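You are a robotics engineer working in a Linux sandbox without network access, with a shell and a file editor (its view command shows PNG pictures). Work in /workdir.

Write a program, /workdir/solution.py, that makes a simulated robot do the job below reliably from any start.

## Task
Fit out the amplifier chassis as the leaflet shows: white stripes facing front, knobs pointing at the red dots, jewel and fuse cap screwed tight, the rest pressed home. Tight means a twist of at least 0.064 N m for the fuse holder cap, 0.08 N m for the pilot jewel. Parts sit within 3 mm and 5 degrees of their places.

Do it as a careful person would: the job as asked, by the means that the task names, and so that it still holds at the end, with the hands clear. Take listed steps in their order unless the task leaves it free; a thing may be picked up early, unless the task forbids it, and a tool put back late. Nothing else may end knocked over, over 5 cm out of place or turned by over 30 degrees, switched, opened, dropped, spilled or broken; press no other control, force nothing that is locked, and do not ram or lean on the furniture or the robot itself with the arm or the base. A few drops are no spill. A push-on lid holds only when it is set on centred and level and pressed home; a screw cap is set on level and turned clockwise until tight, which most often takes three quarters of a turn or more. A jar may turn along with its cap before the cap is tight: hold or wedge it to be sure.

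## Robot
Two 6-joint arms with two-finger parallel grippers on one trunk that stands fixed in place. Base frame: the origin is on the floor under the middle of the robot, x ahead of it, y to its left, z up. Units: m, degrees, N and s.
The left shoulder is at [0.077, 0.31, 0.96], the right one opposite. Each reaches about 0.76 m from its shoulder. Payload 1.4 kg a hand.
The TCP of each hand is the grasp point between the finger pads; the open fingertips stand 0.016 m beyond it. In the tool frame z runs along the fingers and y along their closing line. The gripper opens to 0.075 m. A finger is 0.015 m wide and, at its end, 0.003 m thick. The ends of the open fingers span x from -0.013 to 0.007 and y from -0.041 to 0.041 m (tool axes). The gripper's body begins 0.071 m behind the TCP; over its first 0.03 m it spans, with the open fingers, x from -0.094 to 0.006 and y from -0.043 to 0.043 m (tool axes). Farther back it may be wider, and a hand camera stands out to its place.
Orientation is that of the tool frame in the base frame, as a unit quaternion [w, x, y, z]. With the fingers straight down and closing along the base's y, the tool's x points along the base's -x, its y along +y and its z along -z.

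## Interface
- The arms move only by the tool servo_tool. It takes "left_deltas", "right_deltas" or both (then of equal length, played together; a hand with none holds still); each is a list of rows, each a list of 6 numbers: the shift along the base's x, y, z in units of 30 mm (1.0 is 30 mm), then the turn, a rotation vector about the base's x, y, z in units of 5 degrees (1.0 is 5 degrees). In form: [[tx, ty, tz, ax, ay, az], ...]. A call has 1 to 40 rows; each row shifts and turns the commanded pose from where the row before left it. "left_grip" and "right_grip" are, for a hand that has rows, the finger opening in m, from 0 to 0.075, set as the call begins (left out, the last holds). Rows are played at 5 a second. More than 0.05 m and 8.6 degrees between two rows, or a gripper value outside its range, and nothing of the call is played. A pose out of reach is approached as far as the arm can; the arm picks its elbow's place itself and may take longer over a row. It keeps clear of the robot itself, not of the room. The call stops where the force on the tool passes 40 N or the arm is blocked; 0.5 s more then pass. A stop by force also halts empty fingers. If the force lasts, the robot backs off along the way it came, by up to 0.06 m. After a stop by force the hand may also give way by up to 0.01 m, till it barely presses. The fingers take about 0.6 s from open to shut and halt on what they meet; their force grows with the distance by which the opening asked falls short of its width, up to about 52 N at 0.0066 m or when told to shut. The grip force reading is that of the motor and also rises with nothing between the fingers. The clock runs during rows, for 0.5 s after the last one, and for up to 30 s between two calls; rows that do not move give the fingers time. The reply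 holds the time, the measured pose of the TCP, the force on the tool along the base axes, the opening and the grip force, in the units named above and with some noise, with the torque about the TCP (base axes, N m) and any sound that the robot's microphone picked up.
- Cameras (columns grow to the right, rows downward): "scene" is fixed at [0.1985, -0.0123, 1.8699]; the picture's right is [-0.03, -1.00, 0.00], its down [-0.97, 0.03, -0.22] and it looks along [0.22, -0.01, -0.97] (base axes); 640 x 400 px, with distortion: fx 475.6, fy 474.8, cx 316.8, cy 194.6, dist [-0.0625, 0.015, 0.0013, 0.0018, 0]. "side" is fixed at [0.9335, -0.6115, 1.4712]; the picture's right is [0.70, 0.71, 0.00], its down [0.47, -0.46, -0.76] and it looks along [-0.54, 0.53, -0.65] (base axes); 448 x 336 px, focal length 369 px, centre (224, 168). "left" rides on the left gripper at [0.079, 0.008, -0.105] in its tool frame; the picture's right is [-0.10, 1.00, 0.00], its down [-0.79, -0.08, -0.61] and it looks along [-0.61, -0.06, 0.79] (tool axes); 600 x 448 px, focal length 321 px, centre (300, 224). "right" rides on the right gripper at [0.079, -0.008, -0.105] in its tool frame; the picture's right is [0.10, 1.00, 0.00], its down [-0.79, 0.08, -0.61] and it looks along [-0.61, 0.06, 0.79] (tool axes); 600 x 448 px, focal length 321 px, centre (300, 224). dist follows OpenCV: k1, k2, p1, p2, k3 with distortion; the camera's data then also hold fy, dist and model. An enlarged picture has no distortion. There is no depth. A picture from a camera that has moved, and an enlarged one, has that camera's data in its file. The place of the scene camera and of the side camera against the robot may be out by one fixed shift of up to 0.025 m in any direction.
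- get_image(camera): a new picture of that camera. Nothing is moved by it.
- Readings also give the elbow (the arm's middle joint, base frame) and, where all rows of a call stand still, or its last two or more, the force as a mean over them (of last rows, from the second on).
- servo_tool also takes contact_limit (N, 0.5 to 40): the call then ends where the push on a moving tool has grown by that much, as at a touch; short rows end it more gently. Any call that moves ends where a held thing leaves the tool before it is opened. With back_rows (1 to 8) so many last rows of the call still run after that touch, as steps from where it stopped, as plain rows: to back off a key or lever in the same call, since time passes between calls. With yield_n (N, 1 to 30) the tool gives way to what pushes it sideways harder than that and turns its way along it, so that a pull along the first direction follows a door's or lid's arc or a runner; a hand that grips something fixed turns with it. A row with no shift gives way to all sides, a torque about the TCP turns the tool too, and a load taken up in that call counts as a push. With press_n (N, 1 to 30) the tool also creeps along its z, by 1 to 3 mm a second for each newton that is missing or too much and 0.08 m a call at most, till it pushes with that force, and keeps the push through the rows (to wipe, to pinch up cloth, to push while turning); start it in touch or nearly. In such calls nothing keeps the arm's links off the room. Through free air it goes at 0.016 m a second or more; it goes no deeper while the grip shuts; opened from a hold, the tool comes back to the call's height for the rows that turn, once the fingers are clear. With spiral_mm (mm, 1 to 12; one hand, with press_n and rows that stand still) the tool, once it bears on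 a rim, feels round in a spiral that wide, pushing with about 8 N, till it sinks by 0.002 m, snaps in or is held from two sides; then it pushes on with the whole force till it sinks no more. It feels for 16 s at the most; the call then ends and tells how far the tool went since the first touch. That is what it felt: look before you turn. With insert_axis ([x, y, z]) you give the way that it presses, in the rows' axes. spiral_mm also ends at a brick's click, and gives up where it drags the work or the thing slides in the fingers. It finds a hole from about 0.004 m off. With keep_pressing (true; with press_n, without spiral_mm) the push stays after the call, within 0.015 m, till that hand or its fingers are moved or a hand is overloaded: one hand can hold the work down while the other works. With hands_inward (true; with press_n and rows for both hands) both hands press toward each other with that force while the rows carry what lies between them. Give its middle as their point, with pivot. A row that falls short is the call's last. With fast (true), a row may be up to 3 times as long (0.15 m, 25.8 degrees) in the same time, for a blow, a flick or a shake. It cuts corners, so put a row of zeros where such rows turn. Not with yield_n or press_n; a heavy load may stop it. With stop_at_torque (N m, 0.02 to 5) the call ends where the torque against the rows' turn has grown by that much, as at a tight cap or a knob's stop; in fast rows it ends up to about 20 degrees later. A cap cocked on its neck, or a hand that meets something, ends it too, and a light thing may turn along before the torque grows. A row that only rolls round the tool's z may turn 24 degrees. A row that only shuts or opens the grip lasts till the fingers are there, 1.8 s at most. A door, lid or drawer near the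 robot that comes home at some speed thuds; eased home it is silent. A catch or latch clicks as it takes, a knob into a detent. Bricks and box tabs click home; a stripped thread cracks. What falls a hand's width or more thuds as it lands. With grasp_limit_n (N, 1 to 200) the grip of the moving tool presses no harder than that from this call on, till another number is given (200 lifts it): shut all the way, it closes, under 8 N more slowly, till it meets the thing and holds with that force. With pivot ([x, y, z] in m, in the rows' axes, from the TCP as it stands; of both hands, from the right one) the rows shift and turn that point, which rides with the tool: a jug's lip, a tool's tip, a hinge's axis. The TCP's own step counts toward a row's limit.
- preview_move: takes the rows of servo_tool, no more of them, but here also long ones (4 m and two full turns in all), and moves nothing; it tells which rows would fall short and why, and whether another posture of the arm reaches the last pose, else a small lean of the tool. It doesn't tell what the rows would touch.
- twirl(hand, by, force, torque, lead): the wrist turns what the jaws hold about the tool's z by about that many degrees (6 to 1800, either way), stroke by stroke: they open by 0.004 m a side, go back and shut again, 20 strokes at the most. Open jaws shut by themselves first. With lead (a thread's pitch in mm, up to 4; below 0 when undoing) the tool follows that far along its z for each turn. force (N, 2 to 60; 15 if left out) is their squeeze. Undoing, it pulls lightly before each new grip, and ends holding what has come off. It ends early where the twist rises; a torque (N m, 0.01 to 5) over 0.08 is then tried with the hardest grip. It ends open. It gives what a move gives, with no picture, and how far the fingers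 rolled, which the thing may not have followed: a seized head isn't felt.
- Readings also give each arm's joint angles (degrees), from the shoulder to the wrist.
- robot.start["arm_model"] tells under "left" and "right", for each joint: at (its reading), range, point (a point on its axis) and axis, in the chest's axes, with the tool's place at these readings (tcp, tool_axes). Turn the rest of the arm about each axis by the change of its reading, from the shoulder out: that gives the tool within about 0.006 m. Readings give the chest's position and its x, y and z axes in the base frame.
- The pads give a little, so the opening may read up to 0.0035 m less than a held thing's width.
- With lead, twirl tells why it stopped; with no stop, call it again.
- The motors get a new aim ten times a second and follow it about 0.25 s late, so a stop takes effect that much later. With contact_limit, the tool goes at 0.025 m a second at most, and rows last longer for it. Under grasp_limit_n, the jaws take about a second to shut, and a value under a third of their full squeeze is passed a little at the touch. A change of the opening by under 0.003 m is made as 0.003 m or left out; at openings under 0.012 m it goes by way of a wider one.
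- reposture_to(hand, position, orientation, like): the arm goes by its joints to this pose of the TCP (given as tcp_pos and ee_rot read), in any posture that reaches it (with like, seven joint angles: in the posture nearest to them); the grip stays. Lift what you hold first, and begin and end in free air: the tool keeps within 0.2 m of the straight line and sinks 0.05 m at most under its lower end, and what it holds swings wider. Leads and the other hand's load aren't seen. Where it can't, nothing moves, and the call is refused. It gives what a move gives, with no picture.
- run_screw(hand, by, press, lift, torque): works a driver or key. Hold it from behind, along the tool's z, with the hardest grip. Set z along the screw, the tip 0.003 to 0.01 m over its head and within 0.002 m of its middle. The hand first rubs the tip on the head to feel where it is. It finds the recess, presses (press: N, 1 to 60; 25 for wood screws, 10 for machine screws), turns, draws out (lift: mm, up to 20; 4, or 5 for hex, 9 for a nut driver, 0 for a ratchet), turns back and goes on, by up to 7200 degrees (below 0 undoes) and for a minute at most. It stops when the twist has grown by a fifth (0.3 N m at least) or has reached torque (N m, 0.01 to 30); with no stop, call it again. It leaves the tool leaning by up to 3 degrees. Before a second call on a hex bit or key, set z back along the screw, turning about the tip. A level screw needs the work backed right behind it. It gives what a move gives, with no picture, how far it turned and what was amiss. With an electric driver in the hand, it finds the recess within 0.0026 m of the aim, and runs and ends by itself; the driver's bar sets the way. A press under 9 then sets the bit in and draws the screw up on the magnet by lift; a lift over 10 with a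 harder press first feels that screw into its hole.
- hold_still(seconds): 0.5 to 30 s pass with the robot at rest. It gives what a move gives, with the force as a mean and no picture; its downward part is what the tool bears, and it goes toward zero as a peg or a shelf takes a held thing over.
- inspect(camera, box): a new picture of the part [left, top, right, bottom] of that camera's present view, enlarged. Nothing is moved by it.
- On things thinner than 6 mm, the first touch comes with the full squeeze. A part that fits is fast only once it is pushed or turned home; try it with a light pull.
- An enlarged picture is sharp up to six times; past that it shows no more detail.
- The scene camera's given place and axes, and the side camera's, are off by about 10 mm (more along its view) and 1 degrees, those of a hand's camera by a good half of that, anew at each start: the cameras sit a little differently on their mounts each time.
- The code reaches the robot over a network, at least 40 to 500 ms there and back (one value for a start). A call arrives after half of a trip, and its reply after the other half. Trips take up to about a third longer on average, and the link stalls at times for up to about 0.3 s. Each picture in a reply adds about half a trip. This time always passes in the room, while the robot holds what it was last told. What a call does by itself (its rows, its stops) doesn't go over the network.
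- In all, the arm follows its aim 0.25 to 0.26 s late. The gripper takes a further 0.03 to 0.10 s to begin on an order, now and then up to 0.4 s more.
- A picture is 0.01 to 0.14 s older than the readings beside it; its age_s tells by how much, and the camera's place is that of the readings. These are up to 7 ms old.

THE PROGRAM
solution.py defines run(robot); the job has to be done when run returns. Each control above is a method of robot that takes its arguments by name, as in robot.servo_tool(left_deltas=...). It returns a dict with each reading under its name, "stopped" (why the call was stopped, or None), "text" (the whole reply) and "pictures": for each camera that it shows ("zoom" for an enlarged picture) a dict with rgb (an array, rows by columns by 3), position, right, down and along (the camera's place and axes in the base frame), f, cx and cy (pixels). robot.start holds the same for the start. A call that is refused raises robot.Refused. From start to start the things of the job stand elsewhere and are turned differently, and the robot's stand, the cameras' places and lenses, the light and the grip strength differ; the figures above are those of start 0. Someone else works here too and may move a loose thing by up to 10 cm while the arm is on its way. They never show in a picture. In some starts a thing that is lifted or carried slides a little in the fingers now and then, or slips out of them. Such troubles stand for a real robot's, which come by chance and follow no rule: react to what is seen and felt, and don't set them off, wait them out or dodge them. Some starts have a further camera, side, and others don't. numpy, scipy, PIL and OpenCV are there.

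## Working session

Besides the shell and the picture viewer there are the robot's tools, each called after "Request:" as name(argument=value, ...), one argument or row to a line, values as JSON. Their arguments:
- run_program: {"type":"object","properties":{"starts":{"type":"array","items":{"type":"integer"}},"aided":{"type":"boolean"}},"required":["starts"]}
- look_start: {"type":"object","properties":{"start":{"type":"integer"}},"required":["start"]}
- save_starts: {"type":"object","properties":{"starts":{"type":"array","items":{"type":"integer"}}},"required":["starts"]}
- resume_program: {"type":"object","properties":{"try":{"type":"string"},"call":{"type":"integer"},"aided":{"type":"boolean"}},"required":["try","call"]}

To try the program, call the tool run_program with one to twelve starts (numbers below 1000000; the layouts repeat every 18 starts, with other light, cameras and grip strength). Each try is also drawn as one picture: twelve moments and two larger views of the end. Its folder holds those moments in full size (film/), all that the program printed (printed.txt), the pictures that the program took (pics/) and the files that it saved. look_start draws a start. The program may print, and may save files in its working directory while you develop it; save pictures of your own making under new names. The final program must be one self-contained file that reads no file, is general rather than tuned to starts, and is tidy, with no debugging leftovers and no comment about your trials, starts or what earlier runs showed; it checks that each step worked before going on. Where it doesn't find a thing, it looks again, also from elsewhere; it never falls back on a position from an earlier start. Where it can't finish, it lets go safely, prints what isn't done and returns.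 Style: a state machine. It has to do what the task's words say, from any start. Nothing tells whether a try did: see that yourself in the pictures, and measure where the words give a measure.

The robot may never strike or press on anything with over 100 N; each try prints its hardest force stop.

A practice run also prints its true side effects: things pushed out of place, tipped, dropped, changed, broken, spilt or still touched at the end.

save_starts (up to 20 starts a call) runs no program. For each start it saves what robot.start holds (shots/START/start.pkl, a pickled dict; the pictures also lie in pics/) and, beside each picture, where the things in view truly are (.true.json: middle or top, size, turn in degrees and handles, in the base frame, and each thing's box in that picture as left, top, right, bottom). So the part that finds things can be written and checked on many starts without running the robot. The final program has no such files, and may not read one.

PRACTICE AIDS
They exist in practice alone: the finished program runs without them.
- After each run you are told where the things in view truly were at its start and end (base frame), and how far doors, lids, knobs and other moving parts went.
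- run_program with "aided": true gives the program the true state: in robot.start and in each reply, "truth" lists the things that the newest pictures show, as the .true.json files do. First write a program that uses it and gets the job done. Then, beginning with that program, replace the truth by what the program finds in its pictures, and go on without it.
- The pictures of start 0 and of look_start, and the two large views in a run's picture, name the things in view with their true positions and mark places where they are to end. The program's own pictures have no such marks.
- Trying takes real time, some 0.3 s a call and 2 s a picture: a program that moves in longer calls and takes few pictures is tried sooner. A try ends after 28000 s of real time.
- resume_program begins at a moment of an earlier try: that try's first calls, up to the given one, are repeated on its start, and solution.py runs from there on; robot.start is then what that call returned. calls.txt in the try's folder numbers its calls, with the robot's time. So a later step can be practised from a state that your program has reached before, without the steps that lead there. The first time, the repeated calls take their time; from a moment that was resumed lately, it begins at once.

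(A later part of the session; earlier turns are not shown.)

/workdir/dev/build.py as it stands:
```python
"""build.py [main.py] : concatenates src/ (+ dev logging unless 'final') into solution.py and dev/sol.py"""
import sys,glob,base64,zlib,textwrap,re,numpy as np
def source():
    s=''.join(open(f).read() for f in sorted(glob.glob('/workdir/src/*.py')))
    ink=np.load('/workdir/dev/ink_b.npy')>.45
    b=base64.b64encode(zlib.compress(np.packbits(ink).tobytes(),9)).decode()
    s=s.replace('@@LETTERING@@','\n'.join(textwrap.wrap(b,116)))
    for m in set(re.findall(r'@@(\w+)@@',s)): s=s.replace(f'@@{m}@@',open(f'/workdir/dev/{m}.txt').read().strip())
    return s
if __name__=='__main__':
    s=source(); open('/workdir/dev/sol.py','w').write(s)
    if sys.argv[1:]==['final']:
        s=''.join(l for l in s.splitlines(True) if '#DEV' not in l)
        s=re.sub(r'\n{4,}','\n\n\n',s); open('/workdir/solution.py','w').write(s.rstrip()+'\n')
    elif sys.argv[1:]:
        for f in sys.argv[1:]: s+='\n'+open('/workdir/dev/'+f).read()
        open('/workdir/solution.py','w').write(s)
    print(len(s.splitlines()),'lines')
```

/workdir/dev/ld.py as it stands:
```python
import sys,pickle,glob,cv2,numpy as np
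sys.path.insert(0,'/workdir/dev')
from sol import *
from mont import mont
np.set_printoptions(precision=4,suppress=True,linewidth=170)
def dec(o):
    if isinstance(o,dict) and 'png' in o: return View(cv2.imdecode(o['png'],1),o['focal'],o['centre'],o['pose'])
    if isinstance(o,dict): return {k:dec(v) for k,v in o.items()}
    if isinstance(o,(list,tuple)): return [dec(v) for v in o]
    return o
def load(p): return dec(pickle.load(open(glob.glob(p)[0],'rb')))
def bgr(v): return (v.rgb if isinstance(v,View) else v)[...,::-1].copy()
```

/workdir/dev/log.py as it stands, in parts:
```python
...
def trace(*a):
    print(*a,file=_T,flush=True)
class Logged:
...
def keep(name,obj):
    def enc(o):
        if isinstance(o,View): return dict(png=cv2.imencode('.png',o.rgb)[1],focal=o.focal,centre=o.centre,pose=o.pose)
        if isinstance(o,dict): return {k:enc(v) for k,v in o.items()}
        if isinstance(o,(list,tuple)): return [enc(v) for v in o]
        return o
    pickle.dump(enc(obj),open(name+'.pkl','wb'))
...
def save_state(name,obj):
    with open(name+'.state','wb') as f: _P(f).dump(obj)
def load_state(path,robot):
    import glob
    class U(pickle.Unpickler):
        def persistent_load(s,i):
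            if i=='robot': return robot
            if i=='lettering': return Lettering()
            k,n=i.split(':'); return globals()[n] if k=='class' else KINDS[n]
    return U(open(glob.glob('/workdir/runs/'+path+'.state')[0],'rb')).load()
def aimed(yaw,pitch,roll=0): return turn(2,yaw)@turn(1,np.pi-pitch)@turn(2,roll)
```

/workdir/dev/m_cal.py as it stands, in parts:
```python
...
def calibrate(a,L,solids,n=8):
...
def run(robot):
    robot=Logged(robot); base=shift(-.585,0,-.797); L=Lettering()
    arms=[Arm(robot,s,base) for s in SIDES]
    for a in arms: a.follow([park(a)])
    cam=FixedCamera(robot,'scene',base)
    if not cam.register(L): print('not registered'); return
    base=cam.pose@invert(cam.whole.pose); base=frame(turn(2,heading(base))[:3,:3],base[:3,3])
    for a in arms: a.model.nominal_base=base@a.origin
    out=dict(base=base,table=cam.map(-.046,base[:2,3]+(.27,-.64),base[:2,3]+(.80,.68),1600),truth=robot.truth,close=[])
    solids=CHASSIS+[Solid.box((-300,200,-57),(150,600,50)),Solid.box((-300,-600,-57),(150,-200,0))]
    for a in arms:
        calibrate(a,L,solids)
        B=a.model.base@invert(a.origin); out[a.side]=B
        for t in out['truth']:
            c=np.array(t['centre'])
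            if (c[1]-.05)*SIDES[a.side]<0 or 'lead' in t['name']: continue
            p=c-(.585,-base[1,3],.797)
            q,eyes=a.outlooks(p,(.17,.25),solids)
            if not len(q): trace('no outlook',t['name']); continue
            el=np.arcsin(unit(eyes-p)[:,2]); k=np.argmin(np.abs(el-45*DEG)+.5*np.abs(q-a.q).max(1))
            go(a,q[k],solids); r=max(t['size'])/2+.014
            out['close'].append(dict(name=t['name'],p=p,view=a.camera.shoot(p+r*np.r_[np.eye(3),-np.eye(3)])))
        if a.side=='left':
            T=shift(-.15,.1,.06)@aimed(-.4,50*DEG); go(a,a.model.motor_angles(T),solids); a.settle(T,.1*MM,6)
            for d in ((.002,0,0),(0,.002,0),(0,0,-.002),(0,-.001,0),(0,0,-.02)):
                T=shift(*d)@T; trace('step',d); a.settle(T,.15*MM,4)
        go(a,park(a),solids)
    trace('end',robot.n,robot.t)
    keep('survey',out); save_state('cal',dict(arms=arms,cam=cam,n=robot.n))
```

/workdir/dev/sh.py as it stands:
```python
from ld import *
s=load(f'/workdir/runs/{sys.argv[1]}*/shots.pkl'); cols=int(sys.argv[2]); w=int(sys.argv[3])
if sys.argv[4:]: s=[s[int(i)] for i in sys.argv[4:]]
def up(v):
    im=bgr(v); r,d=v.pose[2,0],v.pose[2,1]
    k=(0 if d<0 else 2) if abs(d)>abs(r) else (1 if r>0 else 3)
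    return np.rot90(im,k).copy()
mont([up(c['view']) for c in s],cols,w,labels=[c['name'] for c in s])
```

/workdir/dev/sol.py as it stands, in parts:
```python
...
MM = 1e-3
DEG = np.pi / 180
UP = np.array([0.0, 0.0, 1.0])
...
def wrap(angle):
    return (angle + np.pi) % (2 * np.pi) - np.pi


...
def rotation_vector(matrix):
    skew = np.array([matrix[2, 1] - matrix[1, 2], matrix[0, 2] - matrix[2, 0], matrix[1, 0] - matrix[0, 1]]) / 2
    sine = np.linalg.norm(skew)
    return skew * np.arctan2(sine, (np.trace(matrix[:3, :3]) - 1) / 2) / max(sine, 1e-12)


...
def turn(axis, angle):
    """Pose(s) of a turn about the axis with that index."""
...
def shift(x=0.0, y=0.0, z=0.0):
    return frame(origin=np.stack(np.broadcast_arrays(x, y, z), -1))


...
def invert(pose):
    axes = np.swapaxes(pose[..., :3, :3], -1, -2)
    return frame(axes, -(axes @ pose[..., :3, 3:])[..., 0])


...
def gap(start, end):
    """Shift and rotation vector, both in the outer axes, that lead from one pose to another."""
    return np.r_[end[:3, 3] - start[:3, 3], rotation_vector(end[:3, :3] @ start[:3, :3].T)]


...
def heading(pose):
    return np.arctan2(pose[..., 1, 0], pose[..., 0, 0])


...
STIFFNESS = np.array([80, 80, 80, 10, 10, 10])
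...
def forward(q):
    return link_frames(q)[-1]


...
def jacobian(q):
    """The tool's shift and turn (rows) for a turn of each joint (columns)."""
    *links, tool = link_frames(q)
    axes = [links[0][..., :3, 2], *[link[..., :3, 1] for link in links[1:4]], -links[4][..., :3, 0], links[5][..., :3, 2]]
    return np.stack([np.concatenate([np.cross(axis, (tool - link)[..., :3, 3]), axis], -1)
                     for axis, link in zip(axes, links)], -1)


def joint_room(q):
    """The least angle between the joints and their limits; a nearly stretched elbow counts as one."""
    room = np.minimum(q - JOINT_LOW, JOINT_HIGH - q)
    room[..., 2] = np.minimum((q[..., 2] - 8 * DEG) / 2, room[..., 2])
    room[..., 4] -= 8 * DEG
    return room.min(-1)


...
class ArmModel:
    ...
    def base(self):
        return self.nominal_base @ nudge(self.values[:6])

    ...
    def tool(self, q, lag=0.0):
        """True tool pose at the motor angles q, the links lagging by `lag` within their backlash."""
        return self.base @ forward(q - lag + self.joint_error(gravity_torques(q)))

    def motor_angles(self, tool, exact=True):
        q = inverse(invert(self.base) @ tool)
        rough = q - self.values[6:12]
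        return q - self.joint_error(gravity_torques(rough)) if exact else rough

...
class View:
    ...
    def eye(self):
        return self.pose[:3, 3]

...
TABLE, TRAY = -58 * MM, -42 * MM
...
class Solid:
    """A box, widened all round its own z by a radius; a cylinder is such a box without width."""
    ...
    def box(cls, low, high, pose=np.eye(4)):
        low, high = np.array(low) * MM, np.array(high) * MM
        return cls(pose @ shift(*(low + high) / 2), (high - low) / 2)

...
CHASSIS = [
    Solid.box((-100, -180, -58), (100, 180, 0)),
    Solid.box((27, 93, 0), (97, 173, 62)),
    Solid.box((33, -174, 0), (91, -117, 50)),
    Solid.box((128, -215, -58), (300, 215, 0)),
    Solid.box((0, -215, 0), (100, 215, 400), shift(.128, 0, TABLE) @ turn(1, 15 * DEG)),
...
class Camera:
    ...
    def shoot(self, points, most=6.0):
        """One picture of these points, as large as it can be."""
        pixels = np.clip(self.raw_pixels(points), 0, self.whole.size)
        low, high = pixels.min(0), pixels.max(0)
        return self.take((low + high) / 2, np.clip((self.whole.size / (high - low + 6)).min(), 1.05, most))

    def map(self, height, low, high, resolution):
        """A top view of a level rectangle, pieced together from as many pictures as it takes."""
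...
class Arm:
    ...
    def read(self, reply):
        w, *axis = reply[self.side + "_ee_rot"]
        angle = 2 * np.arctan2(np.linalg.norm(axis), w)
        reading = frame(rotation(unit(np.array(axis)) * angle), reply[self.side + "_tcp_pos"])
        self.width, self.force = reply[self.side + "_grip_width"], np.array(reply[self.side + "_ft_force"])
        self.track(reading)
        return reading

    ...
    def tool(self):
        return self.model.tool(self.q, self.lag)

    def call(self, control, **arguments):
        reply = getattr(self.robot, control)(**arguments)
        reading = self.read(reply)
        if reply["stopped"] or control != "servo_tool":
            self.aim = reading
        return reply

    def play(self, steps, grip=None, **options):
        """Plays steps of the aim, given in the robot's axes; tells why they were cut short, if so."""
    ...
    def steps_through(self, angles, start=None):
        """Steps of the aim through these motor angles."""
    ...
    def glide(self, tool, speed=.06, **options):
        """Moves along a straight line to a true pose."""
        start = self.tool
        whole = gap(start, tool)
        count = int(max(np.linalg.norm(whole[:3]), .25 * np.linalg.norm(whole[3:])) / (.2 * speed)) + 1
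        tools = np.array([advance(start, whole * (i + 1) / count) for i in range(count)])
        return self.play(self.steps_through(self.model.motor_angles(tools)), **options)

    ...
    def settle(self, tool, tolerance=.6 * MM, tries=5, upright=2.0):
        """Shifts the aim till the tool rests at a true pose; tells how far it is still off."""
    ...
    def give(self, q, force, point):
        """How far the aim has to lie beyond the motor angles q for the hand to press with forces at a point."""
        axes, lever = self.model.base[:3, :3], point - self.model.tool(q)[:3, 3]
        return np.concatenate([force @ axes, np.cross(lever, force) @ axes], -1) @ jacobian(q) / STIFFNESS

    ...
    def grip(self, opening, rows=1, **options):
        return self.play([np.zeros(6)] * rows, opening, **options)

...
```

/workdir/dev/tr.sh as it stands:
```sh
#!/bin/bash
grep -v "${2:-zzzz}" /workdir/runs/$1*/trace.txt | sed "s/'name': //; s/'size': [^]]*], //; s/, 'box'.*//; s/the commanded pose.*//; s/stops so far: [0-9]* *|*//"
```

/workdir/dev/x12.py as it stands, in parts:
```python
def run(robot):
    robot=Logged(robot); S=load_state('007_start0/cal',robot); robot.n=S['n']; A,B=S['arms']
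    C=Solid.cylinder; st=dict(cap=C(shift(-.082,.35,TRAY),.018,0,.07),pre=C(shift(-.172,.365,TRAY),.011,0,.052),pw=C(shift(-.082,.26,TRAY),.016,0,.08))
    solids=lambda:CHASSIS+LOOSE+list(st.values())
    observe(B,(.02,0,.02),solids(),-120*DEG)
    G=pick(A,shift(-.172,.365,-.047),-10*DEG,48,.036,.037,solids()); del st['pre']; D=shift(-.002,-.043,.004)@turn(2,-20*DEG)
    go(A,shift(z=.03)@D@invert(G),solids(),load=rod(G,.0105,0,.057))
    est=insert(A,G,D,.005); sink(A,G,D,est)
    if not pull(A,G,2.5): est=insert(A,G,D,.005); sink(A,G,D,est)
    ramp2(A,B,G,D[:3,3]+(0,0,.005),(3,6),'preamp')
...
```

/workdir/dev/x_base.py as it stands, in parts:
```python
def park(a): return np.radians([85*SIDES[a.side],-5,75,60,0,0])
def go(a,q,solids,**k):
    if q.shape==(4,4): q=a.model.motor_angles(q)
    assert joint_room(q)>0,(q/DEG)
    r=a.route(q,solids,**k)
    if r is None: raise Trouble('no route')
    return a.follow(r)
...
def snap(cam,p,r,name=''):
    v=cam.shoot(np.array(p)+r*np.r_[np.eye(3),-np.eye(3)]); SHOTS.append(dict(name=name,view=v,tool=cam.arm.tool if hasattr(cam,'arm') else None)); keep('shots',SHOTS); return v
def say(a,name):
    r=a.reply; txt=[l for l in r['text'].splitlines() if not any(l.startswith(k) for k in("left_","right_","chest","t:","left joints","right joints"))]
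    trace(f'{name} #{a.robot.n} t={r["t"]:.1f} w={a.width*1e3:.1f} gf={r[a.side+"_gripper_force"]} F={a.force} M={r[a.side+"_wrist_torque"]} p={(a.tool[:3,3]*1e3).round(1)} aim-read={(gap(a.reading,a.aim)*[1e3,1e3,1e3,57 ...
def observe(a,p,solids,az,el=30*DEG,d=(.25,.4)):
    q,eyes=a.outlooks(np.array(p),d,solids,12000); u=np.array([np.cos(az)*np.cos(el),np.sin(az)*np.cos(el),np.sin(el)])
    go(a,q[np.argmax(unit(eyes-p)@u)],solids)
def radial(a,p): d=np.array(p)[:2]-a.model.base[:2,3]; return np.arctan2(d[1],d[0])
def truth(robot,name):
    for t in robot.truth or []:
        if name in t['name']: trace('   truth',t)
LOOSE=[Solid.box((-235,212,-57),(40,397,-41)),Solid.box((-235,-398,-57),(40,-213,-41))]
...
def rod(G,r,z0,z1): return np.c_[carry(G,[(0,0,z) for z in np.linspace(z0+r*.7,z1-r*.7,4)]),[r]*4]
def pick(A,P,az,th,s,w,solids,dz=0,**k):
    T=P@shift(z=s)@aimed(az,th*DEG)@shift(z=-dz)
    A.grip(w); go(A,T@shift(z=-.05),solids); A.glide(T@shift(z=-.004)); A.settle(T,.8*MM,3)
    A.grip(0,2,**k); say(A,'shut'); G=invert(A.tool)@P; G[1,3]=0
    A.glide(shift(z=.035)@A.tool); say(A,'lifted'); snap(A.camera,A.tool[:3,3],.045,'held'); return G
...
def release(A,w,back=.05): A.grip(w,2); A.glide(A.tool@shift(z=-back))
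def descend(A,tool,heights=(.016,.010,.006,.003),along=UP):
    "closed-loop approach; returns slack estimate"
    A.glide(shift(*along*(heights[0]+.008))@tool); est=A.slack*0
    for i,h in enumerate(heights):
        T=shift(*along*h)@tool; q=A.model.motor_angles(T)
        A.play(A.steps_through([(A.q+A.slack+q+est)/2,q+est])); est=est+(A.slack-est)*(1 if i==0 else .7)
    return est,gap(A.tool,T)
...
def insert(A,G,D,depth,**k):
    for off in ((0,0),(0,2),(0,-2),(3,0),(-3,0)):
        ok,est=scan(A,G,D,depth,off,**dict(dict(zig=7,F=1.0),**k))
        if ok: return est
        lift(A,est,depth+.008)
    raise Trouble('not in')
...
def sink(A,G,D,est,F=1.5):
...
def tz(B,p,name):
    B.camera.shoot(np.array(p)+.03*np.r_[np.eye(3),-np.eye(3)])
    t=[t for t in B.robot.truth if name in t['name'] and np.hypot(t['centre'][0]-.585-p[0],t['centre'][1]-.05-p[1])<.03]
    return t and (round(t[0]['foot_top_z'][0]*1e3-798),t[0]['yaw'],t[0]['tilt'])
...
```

```bash
cd /workdir; dev/tr.sh 020 'settle\|lifted\|^left_\|^right_\|^chest' | cut -c1-420
```

```text
tilt0 zig7 per2 F1.0 off(0, 0) hover err [ 0.6 -0.8  0.9] scan [-0.1  1.5 -0.5] then [-0.1  0.3 -1.3] IN
sink 2.3
 shove [  0.  -0. -10.] give [-0.   4.   2.7  8.4 -0.  -0.1] rows 7 stop=None #129 t=158.7 w=19.6 gf=52.3 F=[0.7 0.3 1.7] M=[0.02, 0.04, 0.0] p=[-1.4 19.5 40.1] aim-read=[-2.   0.2 -3.4  0.3  0.6 -0.2] 
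t: 158.7
(3, -104.0, 0) [-1.7 19.8  3.4]
 shove [  0.  -0. -14.] give [-0.   5.6  3.7 11.7 -0.1 -0.2] rows 7 stop=None #131 t=160.9 w=19.6 gf=52.0 F=[ 1.6  0.5 -0.5] M=[0.02, -0.07, 0.0] p=[-2.3 19.8 39.9] aim-read=[-1.5  0.7 -4.1  0.3  1.3 -0.4] 
t: 160.9
(3, -104.0, 1) [-2.3 20.   3.2]
 shove [  0.  -0. -18.] give [-0.   7.2  4.8 15.  -0.1 -0.2] rows 7 stop=None #133 t=163.0 w=19.6 gf=52.4 F=[-3.3  1.4  0.2] M=[0.0, -0.06, -0.03] p=[-2.7 19.8 39.8] aim-read=[-1.7  0.8 -4.9  0.3  1.7 -0.7] 
t: 163.0
(3, -104.0, 1) [-2.6 20.1  3.1]
 shove [  3.9  -1.7 -24. ] give [-0.   9.1  5.3 14.6 -0.1 -0.2] rows 7 stop=None #135 t=165.0 w=19.5 gf=51.8 F=[ 2.  -0.3  0.8] M=[-0.03, 0.02, 0.01] p=[-2.4 18.9 40.1] aim-read=[-2.2  2.  -5.8  0.5  1.9 -0.5] 
t: 165.0
(3, -104.0, 1) [-2.1 19.1  3.4]
   >>> # 137 ['heard: snap']
 shove [  9.3  -4.1 -28. ] give [-0.  10.   4.9 10.2 -0.1 -0.1] rows 7 stop=None #137 t=167.1 w=19.6 gf=52.2 F=[ 0.8  0.2 -1. ] M=[-0.22, -0.19, -0.04] p=[-3.  17.8 38.6] aim-read=[-1.7  1.3 -4.3  0.5  0.7 -0.7] heard: snap
t: 167.1
(2, -103.0, 0) [-3.4 18.   2. ]
t: 167.1
left joints allow a turn about the tool's z of: [110.0, -120.0]
heard: snap
pull 3 rise 1.0
pull 5 rise 1.4
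```

```bash
cd /workdir/dev; cat >> x_base.py <<'E'
def shoves(A,B,G,p,name,Fs=(12,16,20,24,28,32,36,40),lean=10):
    q0=A.q.copy(); a=radial(A,p); u=np.array([np.cos(a),np.sin(a),0]); log=[]
    for F in Fs:
        f=F*(u*np.tan(lean*DEG)-UP); g=A.give(q0,f,p); aims=[A.aim]+[A.origin@forward(q0+g*k) for k in (.2,.4,.4,1,1,.4,.03)]; steps=[]
        for a_,b in zip(aims,aims[1:]):
            s=gap(a_,b); n=int(max(np.linalg.norm(s[:3])/.145,np.linalg.norm(s[3:])/(25*DEG)))+1; steps+=[s/n]*n
        st=A.play(steps,fast=True); h='heard' in A.reply['text']; log.append(f'{F}:{(A.tool@G)[2,3]*1e3:.1f}/{tz(B,p,name)}{st or ""}'.replace(' ',''))
        if h or st: break
    trace(name,'shoves',*log,'give',(g/DEG).round(1)); return h
def put(A,G,D,w,solids,load):
    go(A,shift(z=.025)@D@invert(G),solids,load=load); est,e=descend(A,D@invert(G),(.010,.005,.002,-.001,-.004)); release(A,w)
def strokes(A,B,D,G,w,n,name,force,span=100,F=2):
    T0=D@invert(G); azs=np.arange(-150,151,5); base=heading(D)
    ok=joint_room(A.model.motor_angles(shift(*D[:3,3])@turn(2,azs*DEG)@shift(*-D[:3,3])@T0))>4*DEG
    i=j=30
    while ok[i-1] and i>1: i-=1
    while j<59 and ok[j+1]: j+=1
    hi=min(azs[j],span/2); lo=max(azs[i],hi-span); trace('range',azs[i],azs[j],'use',lo,hi); cur=0
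    def arc(a,b,F,**k):
        P=D@turn(2,np.linspace(a,b,int(abs(b-a)/7)+2)[1:]*DEG); qs=A.model.motor_angles(P@invert(G))
        return A.play(A.steps_through([q+A.give(q,-UP*F,D[:3,3]) for q in qs]),**k)
    for s in range(n):
        if s: A.grip(w,1); arc(cur,hi,0); cur=hi
        A.grip(0,3,grasp_limit_n=force(s)); log=[]
        for b in np.linspace(cur,lo,4)[1:]:
            arc(cur,b,F); cur=b; J=jacobian(A.q); tw=np.linalg.solve(J,np.r_[A.model.base[:3,:3].T@np.cross(UP,A.tool[:3,3]-D[:3,3]),A.model.base[2,:3]])
            log.append(f'{-(A.slack*STIFFNESS)@tw:.2f}/{A.reply[A.side+"_wrist_torque"][2]:.2f}')
        trace(name,s,'grip',force(s),A.reply[A.side+'_gripper_force'],round(A.width*1e3,1),'turned',round(lo-(hi if s else 0)),*log,'z',round((A.tool@G)[2,3]*1e3,1),tz(B,D[:3,3],name))
    A.grip(w,1,grasp_limit_n=200)
E
cat > x14.py <<'E'
def run(robot):
    robot=Logged(robot); S=load_state('019_start0/end',robot); robot.n=S['n']; B,A=S['arms']
    C=Solid.cylinder; st=dict(cap=C(shift(-.082,.35,TRAY),.018,0,.07),pre=C(shift(-.002,-.043),.011,0,.06),pw=C(shift(.06,.05),.016,0,.09),bulb=C(shift(-.062,.075),.006,0,.027))
    solids=lambda:CHASSIS+LOOSE+list(st.values())
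    D=shift(-.068,.15,-.012)@turn(2,47*DEG); T=D@shift(z=.0285)@aimed(0,50*DEG)@shift(x=-.002,z=-.0165+.004)
    A.grip(.02); go(A,T@shift(z=-.04),solids()); A.glide(T@shift(z=-.003)); A.settle(T,.6*MM,4); A.grip(0,2); say(A,'fuse shut'); G=invert(A.tool)@D
    snap(B.camera,D[:3,3]+(0,0,.03),.025,'fuse regrip'); shoves(A,B,G,D[:3,3]+(0,0,.025),'fuse'); snap(B.camera,D[:3,3]+(0,0,.03),.025,'fuse pressed'); release(A,.02)
    try:
        G=pick(A,shift(-.06,-.305,-.042),0,40,.013,.03,solids(),.011); truth(robot,'knob'); trace('expected',(A.tool@G)[:3,3]+(.585,.05,.798))
        D=shift(-.062,-.136,.004); go(A,shift(z=.03)@D@invert(G),solids(),load=rod(G,.01,0,.018))
        observe(B,(-.06,-.13,.02),solids(),150*DEG,d=(.3,.5)); snap(B.camera,D[:3,3]+(0,0,.025),.03,'hover')
        est=insert(A,G,D,.0095); sink(A,G,D,est); snap(B.camera,D[:3,3]+(0,0,.015),.03,'in'); shoves(A,B,G,D[:3,3]+(0,0,.008),'knob'); snap(B.camera,D[:3,3]+(0,0,.015),.03,'pressed')
    except Trouble as e: trace('trouble',e)
    release(A,.03); snap(B.camera,D[:3,3]+(0,0,.015),.03,'left'); go(B,park(B),solids())
    for name,src,dst,s,w,L in (('cap',(-.197,-.283,-.042),(-.19,.10,TABLE),.014,.035,.02),('jewel',(-.182,-.35,-.042),(-.19,.04,TABLE),.014,.04,.032)):
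        G=pick(A,shift(*src)@turn(2,10*DEG),0,25,s,w,solids(),.007); put(A,G,shift(*dst)@turn(2,50*DEG),w,solids(),rod(G,.011,0,L)); truth(robot,name)
    observe(A,(-.065,.11,.02),solids(),-130*DEG); A,B=B,A
    S.update(n=robot.n); save_state('relay',S)
    for name,src,dst,s,w,L in (('holder cap',(-.19,.10,TABLE),(-.068,.15,.005),.014,.03,.02),('jewel',(-.19,.04,TABLE),(-.062,.075,.005),.012,.036,.032)):
        try:
            G=pick(A,shift(*src)@turn(2,-30*DEG),0,20,s,w+.006,solids(),.008); D=shift(*dst)@turn(2,-22*DEG)
            go(A,shift(z=.035)@D@invert(G),solids(),load=rod(G,.01,0,L)); est=insert(A,G,D,.005); sink(A,G,D,est); snap(B.camera,D[:3,3]+(0,0,.015),.03,'in'); trace(tz(B,D[:3,3],name))
            D[2,3]=(A.tool@G)[2,3]
            strokes(A,B,D,G,w,12,name,lambda s:[8,8,8,8,8,8,8,12,16,24,36,52][s],span=80)
        except Trouble as e: trace('trouble',e)
        release(A,w); snap(B.camera,D[:3,3]+(0,0,.015),.03,'left')
E
cd ..; python3 dev/build.py log.py x_base.py x14.py; wc -l runs/019_start0/calls.txt; tail -2 runs/019_start0/calls.txt
```

```text
1036 lines
424 runs/019_start0/calls.txt
423 485.4 s servo_tool
424 485.4 s inspect
```

Request:
resume_program(
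  try="019_start0",
  call=424,
  aided=true,
)

```text
start 0: the program ran to its end; ended at 889 s after 299 calls; force stops 0; side effects: none; picture: runs/021_start0/film.png
truly, at the start (base frame, m): mains fuse middle [0.463, -0.195, 0.761], turned -90.0 degrees; rectifier tube middle [0.415, 0.473, 0.758], turned -171.0 degrees; power tube middle [0.681, 0.33, 0.755], turned -14.0 degrees; power tube middle [0.503, 0.31, 0.791], turned -90.0 degrees; preamp tube middle [0.413, 0.415, 0.779], turned -90.0 degrees; preamp tube middle [0.339, 0.452, 0.75], turned 62.0 degrees; preamp tube middle [0.636, 0.457, 0.75], turned 100.0 degrees; tube shield middle [0.597, -0.23, 0.77], turned -65.0 degrees; tube shield middle [0.695, -0.286, 0.754], turned 127.0 degrees; tube shield middle [0.472, -0.409, 0.754], turned 22.0 degrees; can capacitor middle [0.503, 0.4, 0.786], turned -90.0 degrees; pilot bulb middle [0.463, -0.275, 0.76], turned -90.0 degrees; fuse holder cap middle [0.388, -0.233, 0.766], turned 76.0 degrees; pilot jewel middle [0.403, -0.3, 0.772], turned -90.0 degrees; pointer knob middle [0.525, -0.195, 0.765], turned -90.0 degrees; pointer knob middle [0.525, -0.255, 0.765], turned -90.0 degrees
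truly, at the end (base frame, m): rectifier tube middle [0.415, 0.473, 0.758], turned -171.0 degrees; power tube middle [0.681, 0.33, 0.755], turned -14.0 degrees; power tube middle [0.645, 0.099, 0.843], turned -89.0 degrees; preamp tube middle [0.583, 0.007, 0.83], turned -108.0 degrees; preamp tube middle [0.339, 0.452, 0.75], turned 62.0 degrees; preamp tube middle [0.636, 0.457, 0.75], turned 100.0 degrees; tube shield middle [0.61, -0.226, 0.77], turned -64.0 degrees; tube shield middle [0.695, -0.286, 0.754], turned 127.0 degrees; tube shield middle [0.472, -0.409, 0.754], turned 22.0 degrees; can capacitor middle [0.503, 0.4, 0.786], turned -90.0 degrees; fuse holder cap middle [0.517, 0.2, 0.813], turned -63.0 degrees; pilot jewel middle [0.523, 0.125, 0.818], turned 100.0 degrees; pointer knob middle [0.535, 0.015, 0.806], turned 153.0 degrees; pointer knob middle [0.525, -0.086, 0.81], turned -90.0 degrees; pointer knob middle [0.54, -0.314, 0.765], turned -89.0 degrees; amplifier chassis middle [0.585, 0.05, 0.8], turned -90.0 degrees
```

```bash
cd /workdir; dev/tr.sh 021 'settle\|lifted' | cut -c1-330; cd dev; python3 sh.py 021 7 240
```

```text
fuse shut #432 t=494.3 w=5.3 gf=51.9 F=[ 1.4 -0.7  1.9] M=[0.1, 0.05, 0.01] p=[-73.2 146.7  25.2] aim-read=[-13.1  -0.1 -16.7  -2.2   2.    1.4] 
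fuse shoves 12:-11.5/(-12,-33.0,1) 16:-12.0/(-12,-33.0,1) 20:-12.5/(-12,-33.0,1) 24:-11.4/(-12,-32.0,1) 28:-9.9/(-10,-32.0,2)stoppedinrow8(righthand):thearmwasblocked(handontheotherarm);thecommandedposeisnowthemeasuredone give [ 0.2 12.9  7.7 22.8  2.3  0.8]
shut #453 t=517.2 w=19.7 gf=51.9 F=[ 1.2 -0.3  0.4] M=[-0.03, -0.02, -0.01] p=[ -68.2 -305.7  -24.6] aim-read=[ 8.   4.1 19.  -0.8 -3.1 -0.3] 
   truth {'pointer knob', 'centre': [0.535, 0.015, 0.806], 'yaw': 153.0, 'tilt': 108, 'foot_top_z': [0.789, 0.822]}
   truth {'pointer knob', 'centre': [0.517, -0.257, 0.779], 'yaw': -89.0, 'tilt': 3, 'foot_top_z': [0.769, 0.789]}
expected [ 0.5128 -0.2573  0.7692]
tilt0 zig7 per2 F1.0 off(0, 0) hover err [ 0.1  1.1 -0.7] scan [-0.7  1.2  4.5] then [-0.9  0.3  0.3] IN
sink 3.4 3.4
   >>> # 472 ['heard: snap']
knob shoves 12:3.3/(4,-90.0,1) 16:3.1/(4,-90.0,1) 20:2.0/(3,-90.0,1) give [0.1 6.7 4.  9.5 5.4 0.7]
shut #485 t=562.4 w=18.3 gf=51.9 F=[-0.3 -0.4  0.6] M=[-0.01, 0.04, -0.02] p=[-194.5 -282.8  -23.7] aim-read=[ 6.4  2.1 14.4 -0.4 -2.7 -0.1] 
   truth {'can capacitor', 'centre': [0.503, 0.4, 0.786], 'yaw': -90.0, 'tilt': 0, 'foot_top_z': [0.746, 0.826]}
   truth {'fuse holder cap', 'centre': [0.4, 0.157, 0.75], 'yaw': 116.0, 'tilt': 0, 'foot_top_z': [0.74, 0.76]}
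shut #503 t=585.7 w=22.4 gf=51.6 F=[-0.3 -0.2  2.1] M=[-0.02, -0.01, -0.04] p=[-181.8 -349.7  -24.2] aim-read=[ 3.   1.9 13.1  0.2 -1.9 -0.3] 
   truth {'pilot jewel', 'centre': [0.403, 0.102, 0.756], 'yaw': -51.0, 'tilt': 0, 'foot_top_z': [0.74, 0.772]}
shut #521 t=613.5 w=18.1 gf=52.5 F=[-0.8  0.3  0.8] M=[-0.02, 0.01, -0.03] p=[-192.4  100.9  -36.8] aim-read=[-1.1 -6.3  3.9 -0.6  1.4  0.1] 
tilt0 zig7 per2 F1.0 off(0, 0) hover err [-0.7 -0.6  1.5] scan [-0.5  1.6  2.3] then [-0.6  1.5  2. ] IN
sink 7.0
(7, 120.0, 0)
range -95 120 use -40.0 40.0
holder cap 0 grip 8 11.0 18.7 turned -40 0.49/0.05 1.01/0.05 1.44/0.01 z 6.9 (7, 80.0, 0)
holder cap 1 grip 8 11.6 18.9 turned -80 -0.13/0.07 0.59/0.06 1.38/0.06 z 1.8 (7, 3.0, 0)
holder cap 2 grip 8 7.7 18.7 turned -80 -0.08/0.04 0.61/0.09 1.48/0.03 z 4.0 (7, -76.0, 0)
holder cap 3 grip 8 11.2 19.0 turned -80 -0.16/0.08 0.63/0.04 1.83/0.05 z 3.0 (6, -155.0, 0)
holder cap 4 grip 8 9.7 18.9 turned -80 -0.05/0.05 0.67/0.08 1.80/0.03 z 3.1 (6, 127.0, 0)
holder cap 5 grip 8 11.3 18.7 turned -80 -0.08/0.03 0.62/0.04 1.64/0.03 z 2.1 (6, 48.0, 0)
holder cap 6 grip 8 10.5 19.0 turned -80 -0.10/0.10 0.67/0.07 1.90/0.05 z 2.5 (6, -29.0, 0)
holder cap 7 grip 12 15.6 18.5 turned -80 -0.10/0.01 0.55/0.07 1.92/0.04 z 2.9 (5, -107.0, 0)
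holder cap 8 grip 16 14.0 18.8 turned -80 -0.10/0.04 0.63/0.05 1.95/0.02 z 2.7 (5, 173.0, 0)
holder cap 9 grip 24 19.6 18.5 turned -80 -0.07/0.09 0.65/0.05 1.86/0.05 z 3.1 (5, 96.0, 0)
holder cap 10 grip 36 35.4 18.1 turned -80 -0.09/0.07 0.74/0.03 1.97/0.05 z 2.8 (5, 15.0, 0)
holder cap 11 grip 52 52.1 18.3 turned -80 -0.03/0.02 0.66/0.05 1.87/-0.02 z 2.9 (5, -63.0, 0)
shut #625 t=753.7 w=22.1 gf=52.2 F=[ 1.5 -0.9  0.7] M=[-0.01, -0.08, 0.01] p=[-193.1   40.8  -38. ] aim-read=[-1.3 -5.6  2.9 -1.   1.3 -0.2] 
tilt0 zig7 per2 F1.0 off(0, 0) hover err [ 0.1 -0.7  0.7] scan [-0.8  1.8  1.5] then [-0.8  1.6  1.4] IN
sink 6.3
(7, -37.0, 0)
range -100 105 use -40.0 40.0
jewel 0 grip 8 11.2 22.6 turned -40 0.51/0.04 1.26/0.06 2.35/0.05 z 5.8 (7, -77.0, 0)
jewel 1 grip 8 10.7 23.1 turned -80 -0.35/0.05 0.53/0.06 2.57/0.05 z 2.5 (7, -156.0, 0)
jewel 2 grip 8 10.9 22.9 turned -80 -0.38/0.00 0.53/0.05 2.34/0.07 z 1.3 (7, 126.0, 0)
jewel 3 grip 8 6.9 22.7 turned -80 -0.22/0.10 0.64/0.04 2.18/0.05 z 1.2 (6, 43.0, 0)
jewel 4 grip 8 7.5 22.8 turned -80 -0.43/0.01 0.55/0.06 2.53/0.06 z 1.4 (6, -48.0, 0)
jewel 5 grip 8 10.7 23.1 turned -80 -0.31/0.04 0.60/0.07 2.19/0.03 z 1.9 (6, -128.0, 0)
jewel 6 grip 8 7.5 22.8 turned -80 -0.31/0.05 0.61/0.16 2.20/0.09 z 0.9 (6, 131.0, 0)
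jewel 7 grip 12 10.6 23.1 turned -80 -0.36/0.09 0.64/0.07 2.18/0.00 z 1.1 (5, 53.0, 0)
jewel 8 grip 16 14.2 22.8 turned -80 -0.36/0.06 0.72/0.02 2.42/0.04 z 2.3 (5, -24.0, 0)
jewel 9 grip 24 25.5 22.4 turned -80 -0.40/0.06 0.81/0.06 2.84/0.02 z 1.7 (5, -103.0, 0)
jewel 10 grip 36 33.4 22.9 turned -80 -0.27/0.06 0.73/0.03 2.86/0.06 z 1.0 (5, 178.0, 0)
jewel 11 grip 52 52.1 22.2 turned -80 -0.44/0.04 0.76/0.07 3.02/0.02 z 1.9 (4, 102.0, 0)
```

```bash
cd /workdir/dev; python3 - <<'E'
s=open('x_base.py').read()
i=s.index('def strokes')
s=s[:i]+'''def strokes(A,B,D,G,w,n,name,force,span=100,F=2):
    T0=D@invert(G); azs=np.arange(-150,151,5)
    ok=joint_room(A.model.motor_angles(shift(*D[:3,3])@turn(2,azs*DEG)@shift(*-D[:3,3])@T0))>6*DEG
    i=j=30
    while ok[i-1] and i>1: i-=1
    while j<59 and ok[j+1]: j+=1
    hi=min(azs[j],span/2); lo=max(azs[i],hi-span); trace('range',azs[i],azs[j],'use',lo,hi); cur=0; stuck=0; last=None
    def arc(a,b,F,rest=0,**k):
        P=D@turn(2,np.linspace(a,b,int(abs(b-a)/8)+2)[1:]*DEG); qs=A.model.motor_angles(P@invert(G))
        return A.play(A.steps_through([q+A.give(q,-UP*F,D[:3,3]) for q in qs])+[np.zeros(6)]*rest,**k)
    for s in range(n):
        if s: A.grip(w,1); arc(cur,hi,0); cur=hi
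        f=force(stuck); A.grip(0,2,grasp_limit_n=f); st=arc(cur,lo,F); cur=lo; t=tz(B,D[:3,3],name)
        d=(last[1]-t[1])%360 if last and t else None; last=t
        if d is not None and (d<.6*(hi-lo) or d>330): stuck+=1
        trace(name,s,'t',round(A.robot.t),'grip',f,A.reply[A.side+'_gripper_force'],round(A.width*1e3,1),'turned',d,'M',A.reply[A.side+"_wrist_torque"],'lag',round(wrap(heading(A.tool@G)-heading(D)-lo*DEG)/DEG,1),'z',round((A.tool@G)[2,3]*1e3,1),t,st or '')
        if stuck>6 or 'crack' in A.reply['text']: break
    A.grip(w,1,grasp_limit_n=200)
'''
open('x_base.py','w').write(s)
E
cat > x15.py <<'E'
def run(robot):
    robot=Logged(robot); S=load_state('007_start0/cal',robot); robot.n=S['n']; B,A=S['arms']
    C=Solid.cylinder; st=dict(cap=C(shift(-.082,.35,TRAY),.018,0,.07),pre=C(shift(-.172,.365,TRAY),.011,0,.052),pw=C(shift(-.082,.26,TRAY),.016,0,.08))
    solids=lambda:CHASSIS+LOOSE+list(st.values())
    for name,src,dst,depth,az,az2,th,s,dz,w,L in (('fuse',(-.122,-.245,-.053),(-.068,.15,-.012),.022,15,47,50,.029,.0135,.022,.032),):
        G=pick(A,shift(*src)@turn(2,az*DEG),0,th,s,w,solids(),dz); D=shift(*dst)@turn(2,az2*DEG)
        go(A,shift(z=.04)@D@invert(G),solids(),load=rod(G,.006,0,L))
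        est=insert(A,G,D,depth); sink(A,G,D,est); sink(A,G,D,est); shoves(A,A,G,D[:3,3]+(0,0,.025),name,(16,20,24,28,32,36)); snap(A.camera,D[:3,3]+(0,0,.02),.03,'fuse')
        release(A,w)
    T=A.aim; q=A.q.copy(); r=A.reading; v=rotation_vector(r[:3,:3]); a=np.linalg.norm(v); quat=[np.cos(a/2),*(v/a*np.sin(a/2))]
    t0=robot.t; A.reply=A.call('reposture_to',hand=A.side,position=list(r[:3,3]),orientation=quat); trace('reposture',robot.t-t0,gap(r,A.reading)*1e3,A.reply['text'][:200]); A.aim=r
    for name,src,dst,s,w,L in (('cap',(-.197,-.283,-.042),(-.19,.10,TABLE),.014,.035,.02),('jewel',(-.182,-.35,-.042),(-.19,.04,TABLE),.014,.04,.032)):
        G=pick(A,shift(*src)@turn(2,10*DEG),0,25,s,w,solids(),.007); put(A,G,shift(*dst)@turn(2,50*DEG),w,solids(),rod(G,.011,0,L))
    go(A,park(A),solids()); A,B=B,A
    for name,src,dst,s,w,L in (('holder cap',(-.186,.106,TABLE),(-.068,.15,.005),.014,.03,.02),('jewel',(-.185,.048,TABLE),(-.062,.075,.005),.012,.036,.032)):
        S['cam'].shoot(np.array(src)+.05*np.r_[np.eye(3),-np.eye(3)]); t=[t for t in robot.truth if name in t['name']]
        if t: src=(t[0]['centre'][0]-.585,t[0]['centre'][1]-.05,TABLE); trace('src',src)
        try:
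            G=pick(A,shift(*src)@turn(2,-30*DEG),0,20,s,w+.006,solids(),.008); D=shift(*dst)@turn(2,-22*DEG)
            go(A,shift(z=.035)@D@invert(G),solids(),load=rod(G,.01,0,L)); est=insert(A,G,D,.005); sink(A,G,D,est)
            D[2,3]=(A.tool@G)[2,3]
            strokes(A,A,D,G,w,26,name,lambda s:[8,8,12,18,26,38,52][s],span=130)
        except Trouble as e: trace('trouble',e)
        release(A,w)
E
cd ..; python3 dev/build.py log.py x_base.py x15.py
```

```text
1034 lines
```

Request:
resume_program(
  try="007_start0",
  call=111,
  aided=true,
)

```text
start 0: the program ran to its end; ended at 610 s after 263 calls; force stops 0; side effects: none; picture: runs/022_start0/film.png
truly, at the start (base frame, m): mains fuse middle [0.463, -0.195, 0.761], turned -90.0 degrees; rectifier tube middle [0.415, 0.473, 0.758], turned -171.0 degrees; power tube middle [0.681, 0.33, 0.755], turned -14.0 degrees; power tube middle [0.503, 0.31, 0.791], turned -90.0 degrees; preamp tube middle [0.413, 0.415, 0.779], turned -90.0 degrees; preamp tube middle [0.339, 0.452, 0.75], turned 62.0 degrees; preamp tube middle [0.636, 0.457, 0.75], turned 100.0 degrees; tube shield middle [0.597, -0.23, 0.77], turned -65.0 degrees; tube shield middle [0.695, -0.286, 0.754], turned 127.0 degrees; tube shield middle [0.472, -0.409, 0.754], turned 22.0 degrees; can capacitor middle [0.503, 0.4, 0.786], turned -90.0 degrees; pilot bulb middle [0.463, -0.275, 0.76], turned -90.0 degrees; fuse holder cap middle [0.388, -0.233, 0.766], turned 76.0 degrees; pilot jewel middle [0.403, -0.3, 0.772], turned -90.0 degrees; pointer knob middle [0.525, -0.195, 0.765], turned -90.0 degrees; pointer knob middle [0.525, -0.255, 0.765], turned -90.0 degrees
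truly, at the end (base frame, m): rectifier tube middle [0.415, 0.473, 0.758], turned -171.0 degrees; power tube middle [0.681, 0.33, 0.755], turned -14.0 degrees; power tube middle [0.503, 0.31, 0.791], turned -90.0 degrees; preamp tube middle [0.413, 0.415, 0.779], turned -90.0 degrees; preamp tube middle [0.339, 0.452, 0.75], turned 62.0 degrees; preamp tube middle [0.636, 0.457, 0.75], turned 100.0 degrees; tube shield middle [0.597, -0.23, 0.77], turned -65.0 degrees; tube shield middle [0.695, -0.286, 0.754], turned 127.0 degrees; tube shield middle [0.472, -0.409, 0.754], turned 22.0 degrees; can capacitor middle [0.503, 0.4, 0.786], turned -90.0 degrees; pilot bulb middle [0.463, -0.275, 0.76], turned -90.0 degrees; pilot jewel middle [0.523, 0.125, 0.818], turned -40.0 degrees; pointer knob middle [0.525, -0.195, 0.765], turned -90.0 degrees; pointer knob middle [0.525, -0.255, 0.765], turned -90.0 degrees; pointer knob middle [0.525, -0.315, 0.765], turned -90.0 degrees; amplifier chassis middle [0.585, 0.05, 0.8], turned -90.0 degrees
```

```bash
cd /workdir; dev/tr.sh 022 'settle\|lifted\|^left_\|^right_' | cut -c1-330
```

```text
shut #117 t=136.4 w=5.2 gf=52.1 F=[-0.2  0.6  1.4] M=[-0.02, -0.02, 0.01] p=[-131.2 -246.9  -14.6] aim-read=[-0.5  0.8 -0.6 -0.  -0.1 -0.1] 
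tilt0 zig7 per2 F1.0 off(0, 0) hover err [-0.1  0.7  1.3] scan [ 0.1 -0.4 16.5] then [-0.1 -1.   8.3] IN
sink -11.4 -13.1 -13.0
sink -13.2
fuse shoves 16:-11.8/(-12,-58.0,1) 20:-12.2/(-12,-58.0,2) 24:-13.8/(-12,-58.0,1) 28:-13.4/(-12,-58.0,1)stoppedinrow8(righthand):thearmwasblocked;thecommandedposeisnowthemeasuredone give [ 0.2 12.9  7.7 22.9  1.6  0.3]
reposture 0.700000000000017 [ 0.    -0.8   -1.    -0.762  1.662  0.3  ] t: 167.9
shut #148 t=176.3 w=18.1 gf=52.0 F=[-1.3 -0.4  1. ] M=[0.01, -0.01, 0.0] p=[-199.1 -283.4  -21.1] aim-read=[ 0.4  0.4 -0.3 -0.1 -0.2  0.1] 
shut #164 t=196.9 w=22.6 gf=51.9 F=[-0.4 -0.5  0.7] M=[0.03, 0.0, 0.04] p=[-184.1 -351.1  -20.8] aim-read=[ 0.8  0.9  0.7  0.1  0.2 -0.1] 
src (-0.18999999999999995, 0.10099999999999999, -0.058)
shut #183 t=227.2 w=18.1 gf=52.2 F=[0.5 0.8 0.9] M=[0.01, 0.03, 0.0] p=[-191.8  102.4  -35.9] aim-read=[ 1.1 -0.6 -0.5 -0.1 -0.1 -0.2] 
tilt0 zig7 per2 F1.0 off(0, 0) hover err [-0.6  0.3  0.5] scan [-0.2 -0.4  2.4] then [-0.2 -0.7  2. ] IN
sink 7.1
range -95 120 use -65.0 65.0
holder cap 0 t 245 grip 8 11.3 18.8 turned None M [-0.02, 0.06, 0.05] lag 0.2 z 6.5 (7, 59.0, 0) 
holder cap 1 t 255 grip 8 9.0 18.5 turned 131.0 M [0.04, 0.02, 0.06] lag -0.1 z 6.0 (7, -72.0, 0) 
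holder cap 2 t 266 grip 8 10.8 18.8 turned 129.0 M [0.06, -0.19, 0.1] lag 0.3 z 7.0 (6, 159.0, 0) 
holder cap 3 t 277 grip 8 10.7 18.9 turned 130.0 M [-0.01, -0.06, 0.04] lag 0.1 z 6.4 (6, 29.0, 0) 
holder cap 4 t 288 grip 8 8.6 18.5 turned 131.0 M [0.02, 0.04, 0.02] lag 0.3 z 7.0 (5, -102.0, 0) 
holder cap 5 t 298 grip 8 11.2 18.8 turned 129.0 M [0.0, -0.11, 0.03] lag 0.1 z 5.7 (5, 129.0, 0) 
holder cap 6 t 309 grip 8 11.1 18.9 turned 130.0 M [-0.01, -0.04, 0.05] lag -0.2 z 6.7 (5, -1.0, 0) 
holder cap 7 t 320 grip 8 8.5 18.5 turned 131.0 M [-0.01, -0.1, 0.05] lag 0.0 z 6.6 (4, -132.0, 0) 
holder cap 8 t 331 grip 8 10.1 19.0 turned 104.0 M [-0.01, 0.01, 0.16] lag 0.6 z 6.4 (4, 124.0, 0) 
holder cap 9 t 342 grip 8 8.8 19.0 turned 0.0 M [0.05, 0.06, 0.12] lag 0.8 z 6.1 (4, 124.0, 0) 
holder cap 10 t 353 grip 8 9.7 19.1 turned 0.0 M [0.04, -0.08, 0.1] lag 0.8 z 5.1 (4, 124.0, 0) 
holder cap 11 t 364 grip 12 11.5 19.2 turned 0.0 M [0.04, 0.02, 0.13] lag 0.9 z 5.1 (4, 124.0, 0) 
holder cap 12 t 374 grip 18 15.9 18.8 turned 0.0 M [0.05, 0.03, 0.16] lag 1.1 z 6.4 (4, 124.0, 0) 
holder cap 13 t 385 grip 26 26.9 18.5 turned 0.0 M [0.02, 0.01, 0.16] lag 1.3 z 6.3 (4, 124.0, 0) 
holder cap 14 t 396 grip 38 32.2 18.4 turned 0.0 M [0.01, 0.05, 0.28] lag 1.5 z 7.6 (4, 124.0, 0) 
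holder cap 15 t 406 grip 52 52.3 18.3 turned 0.0 M [0.12, -0.02, 0.42] lag 2.6 z 7.5 (4, 124.0, 0) 
src (-0.19099999999999995, 0.039999999999999994, -0.058)
shut #282 t=417.8 w=22.6 gf=52.0 F=[-1.   1.   0.3] M=[0.0, -0.01, 0.02] p=[-194.2   41.5  -39.1] aim-read=[ 2.8  0.9 -1.1 -0.  -0.7 -0.1] 
tilt0 zig7 per2 F1.0 off(0, 0) hover err [-1.4  0.8 -1.3] scan [ 0.  -0.2  2.7] then [-0.2 -0.1  2.4] IN
sink 6.8 7.0
range -95 100 use -65.0 65.0
jewel 0 t 437 grip 8 11.5 22.6 turned None M [-0.01, -0.08, 0.05] lag 0.4 z 6.5 (7, -105.0, 0) 
jewel 1 t 448 grip 8 10.7 23.1 turned 129.0 M [0.0, -0.12, 0.05] lag 0.3 z 5.0 (7, 126.0, 0) 
jewel 2 t 460 grip 8 10.9 23.1 turned 130.0 M [-0.02, -0.07, 0.07] lag 0.3 z 4.6 (6, -4.0, 0) 
jewel 3 t 472 grip 8 10.9 22.7 turned 130.0 M [0.03, -0.24, 0.02] lag 0.2 z 5.7 (6, -134.0, 0) 
jewel 4 t 483 grip 8 10.7 23.0 turned 127.0 M [0.05, 0.07, 0.06] lag 0.6 z 5.7 (5, 99.0, 0) 
jewel 5 t 494 grip 8 10.4 23.1 turned 131.0 M [0.01, -0.1, 0.03] lag 0.5 z 5.1 (5, -32.0, 0) 
jewel 6 t 506 grip 8 10.7 22.6 turned 130.0 M [0.12, -0.07, 0.01] lag 0.5 z 5.8 (5, -162.0, 0) 
jewel 7 t 518 grip 8 10.7 23.0 turned 127.0 M [-0.05, 0.0, 0.04] lag 0.8 z 7.3 (4, 71.0, 0) 
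jewel 8 t 529 grip 8 8.6 22.9 turned 107.0 M [0.0, -0.03, 0.13] lag 1.3 z 8.3 (4, -36.0, 0) 
jewel 9 t 540 grip 8 6.8 22.8 turned 7.0 M [0.05, -0.04, 0.08] lag 0.6 z 4.6 (4, -43.0, 0) 
jewel 10 t 552 grip 8 7.5 22.8 turned 0.0 M [0.05, 0.03, 0.11] lag 0.9 z 4.5 (4, -43.0, 0) 
jewel 11 t 563 grip 12 0.0 0.0 turned 0.0 M [0.09, 0.03, 0.04] lag 2.4 z 8.4 (4, -43.0, 0) stopped in row 17 (left hand): the held thing left the tool; 
jewel 12 t 575 grip 18 14.9 22.6 turned 0.0 M [0.11, -0.02, 0.04] lag 0.7 z 4.3 (4, -43.0, 0) 
jewel 13 t 585 grip 26 22.4 22.3 turned 0.0 M [0.01, -0.07, 0.27] lag 0.5 z 5.7 (4, -43.0, 0) 
jewel 14 t 597 grip 38 19.0 0.0 turned 0.0 M [-0.02, -0.02, 0.04] lag -1.3 z 10.4 (4, -43.0, 0) stopped in row 17 (left hand): the held thing left the tool; 
jewel 15 t 606 grip 52 40.2 0.0 turned 357.0 M [-0.06, -0.03, 0.02] lag 49.6 z 10.6 (4, -40.0, 0) stopped in row 11 (left hand): the held thing left the tool; 
```

```bash
cd /workdir/dev
python3 - <<'E'
s=open('m_cal.py').read()
i=s.index("    solids=CHASSIS+")
s=s[:i]+'''    for t in out['truth']:
        p=np.array(t['centre'])-(.585,-base[1,3],.797); r=max(t['size'])/2+.014
        out['close'].append(dict(name=t['name'],p=p,view=cam.shoot(p+r*np.r_[np.eye(3),-np.eye(3)])))
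    keep('survey',out); trace('wall',time.time()-t0)
    solids=CHASSIS+[Solid.box((-300,200,-57),(150,600,50)),Solid.box((-300,-600,-57),(150,-200,0))]
    for a in arms:
        calibrate(a,L,solids); go(a,park(a),solids)
    trace('end',robot.n,robot.t,'wall',time.time()-t0,'cpu',time.process_time())
    save_state('cal',dict(arms=arms,cam=cam,n=robot.n))
'''
s=s.replace("robot=Logged(robot); base","t0=time.time(); robot=Logged(robot); base")
s=s.replace("    out=dict(base=base,table=cam.map(-.046,base[:2,3]+(.27,-.64),base[:2,3]+(.80,.68),1600),truth=robot.truth,close=[])","    out=dict(base=base,table=cam.map(-.046,base[:2,3]+(.27,-.64),base[:2,3]+(.80,.68),1600),close=[]); out['truth']=[t for t in robot.start['truth'] if 'lead' not in t['name'] and 'chassis' not in t['name']]")
open('m_cal2.py','w').write(s)
E
cd ..; python3 dev/build.py log.py m_cal2.py; (sleep 100; top -b -n1 | head -25 > /tmp/top.txt) > /dev/null 2>&1 &
```

```text
900 lines
```

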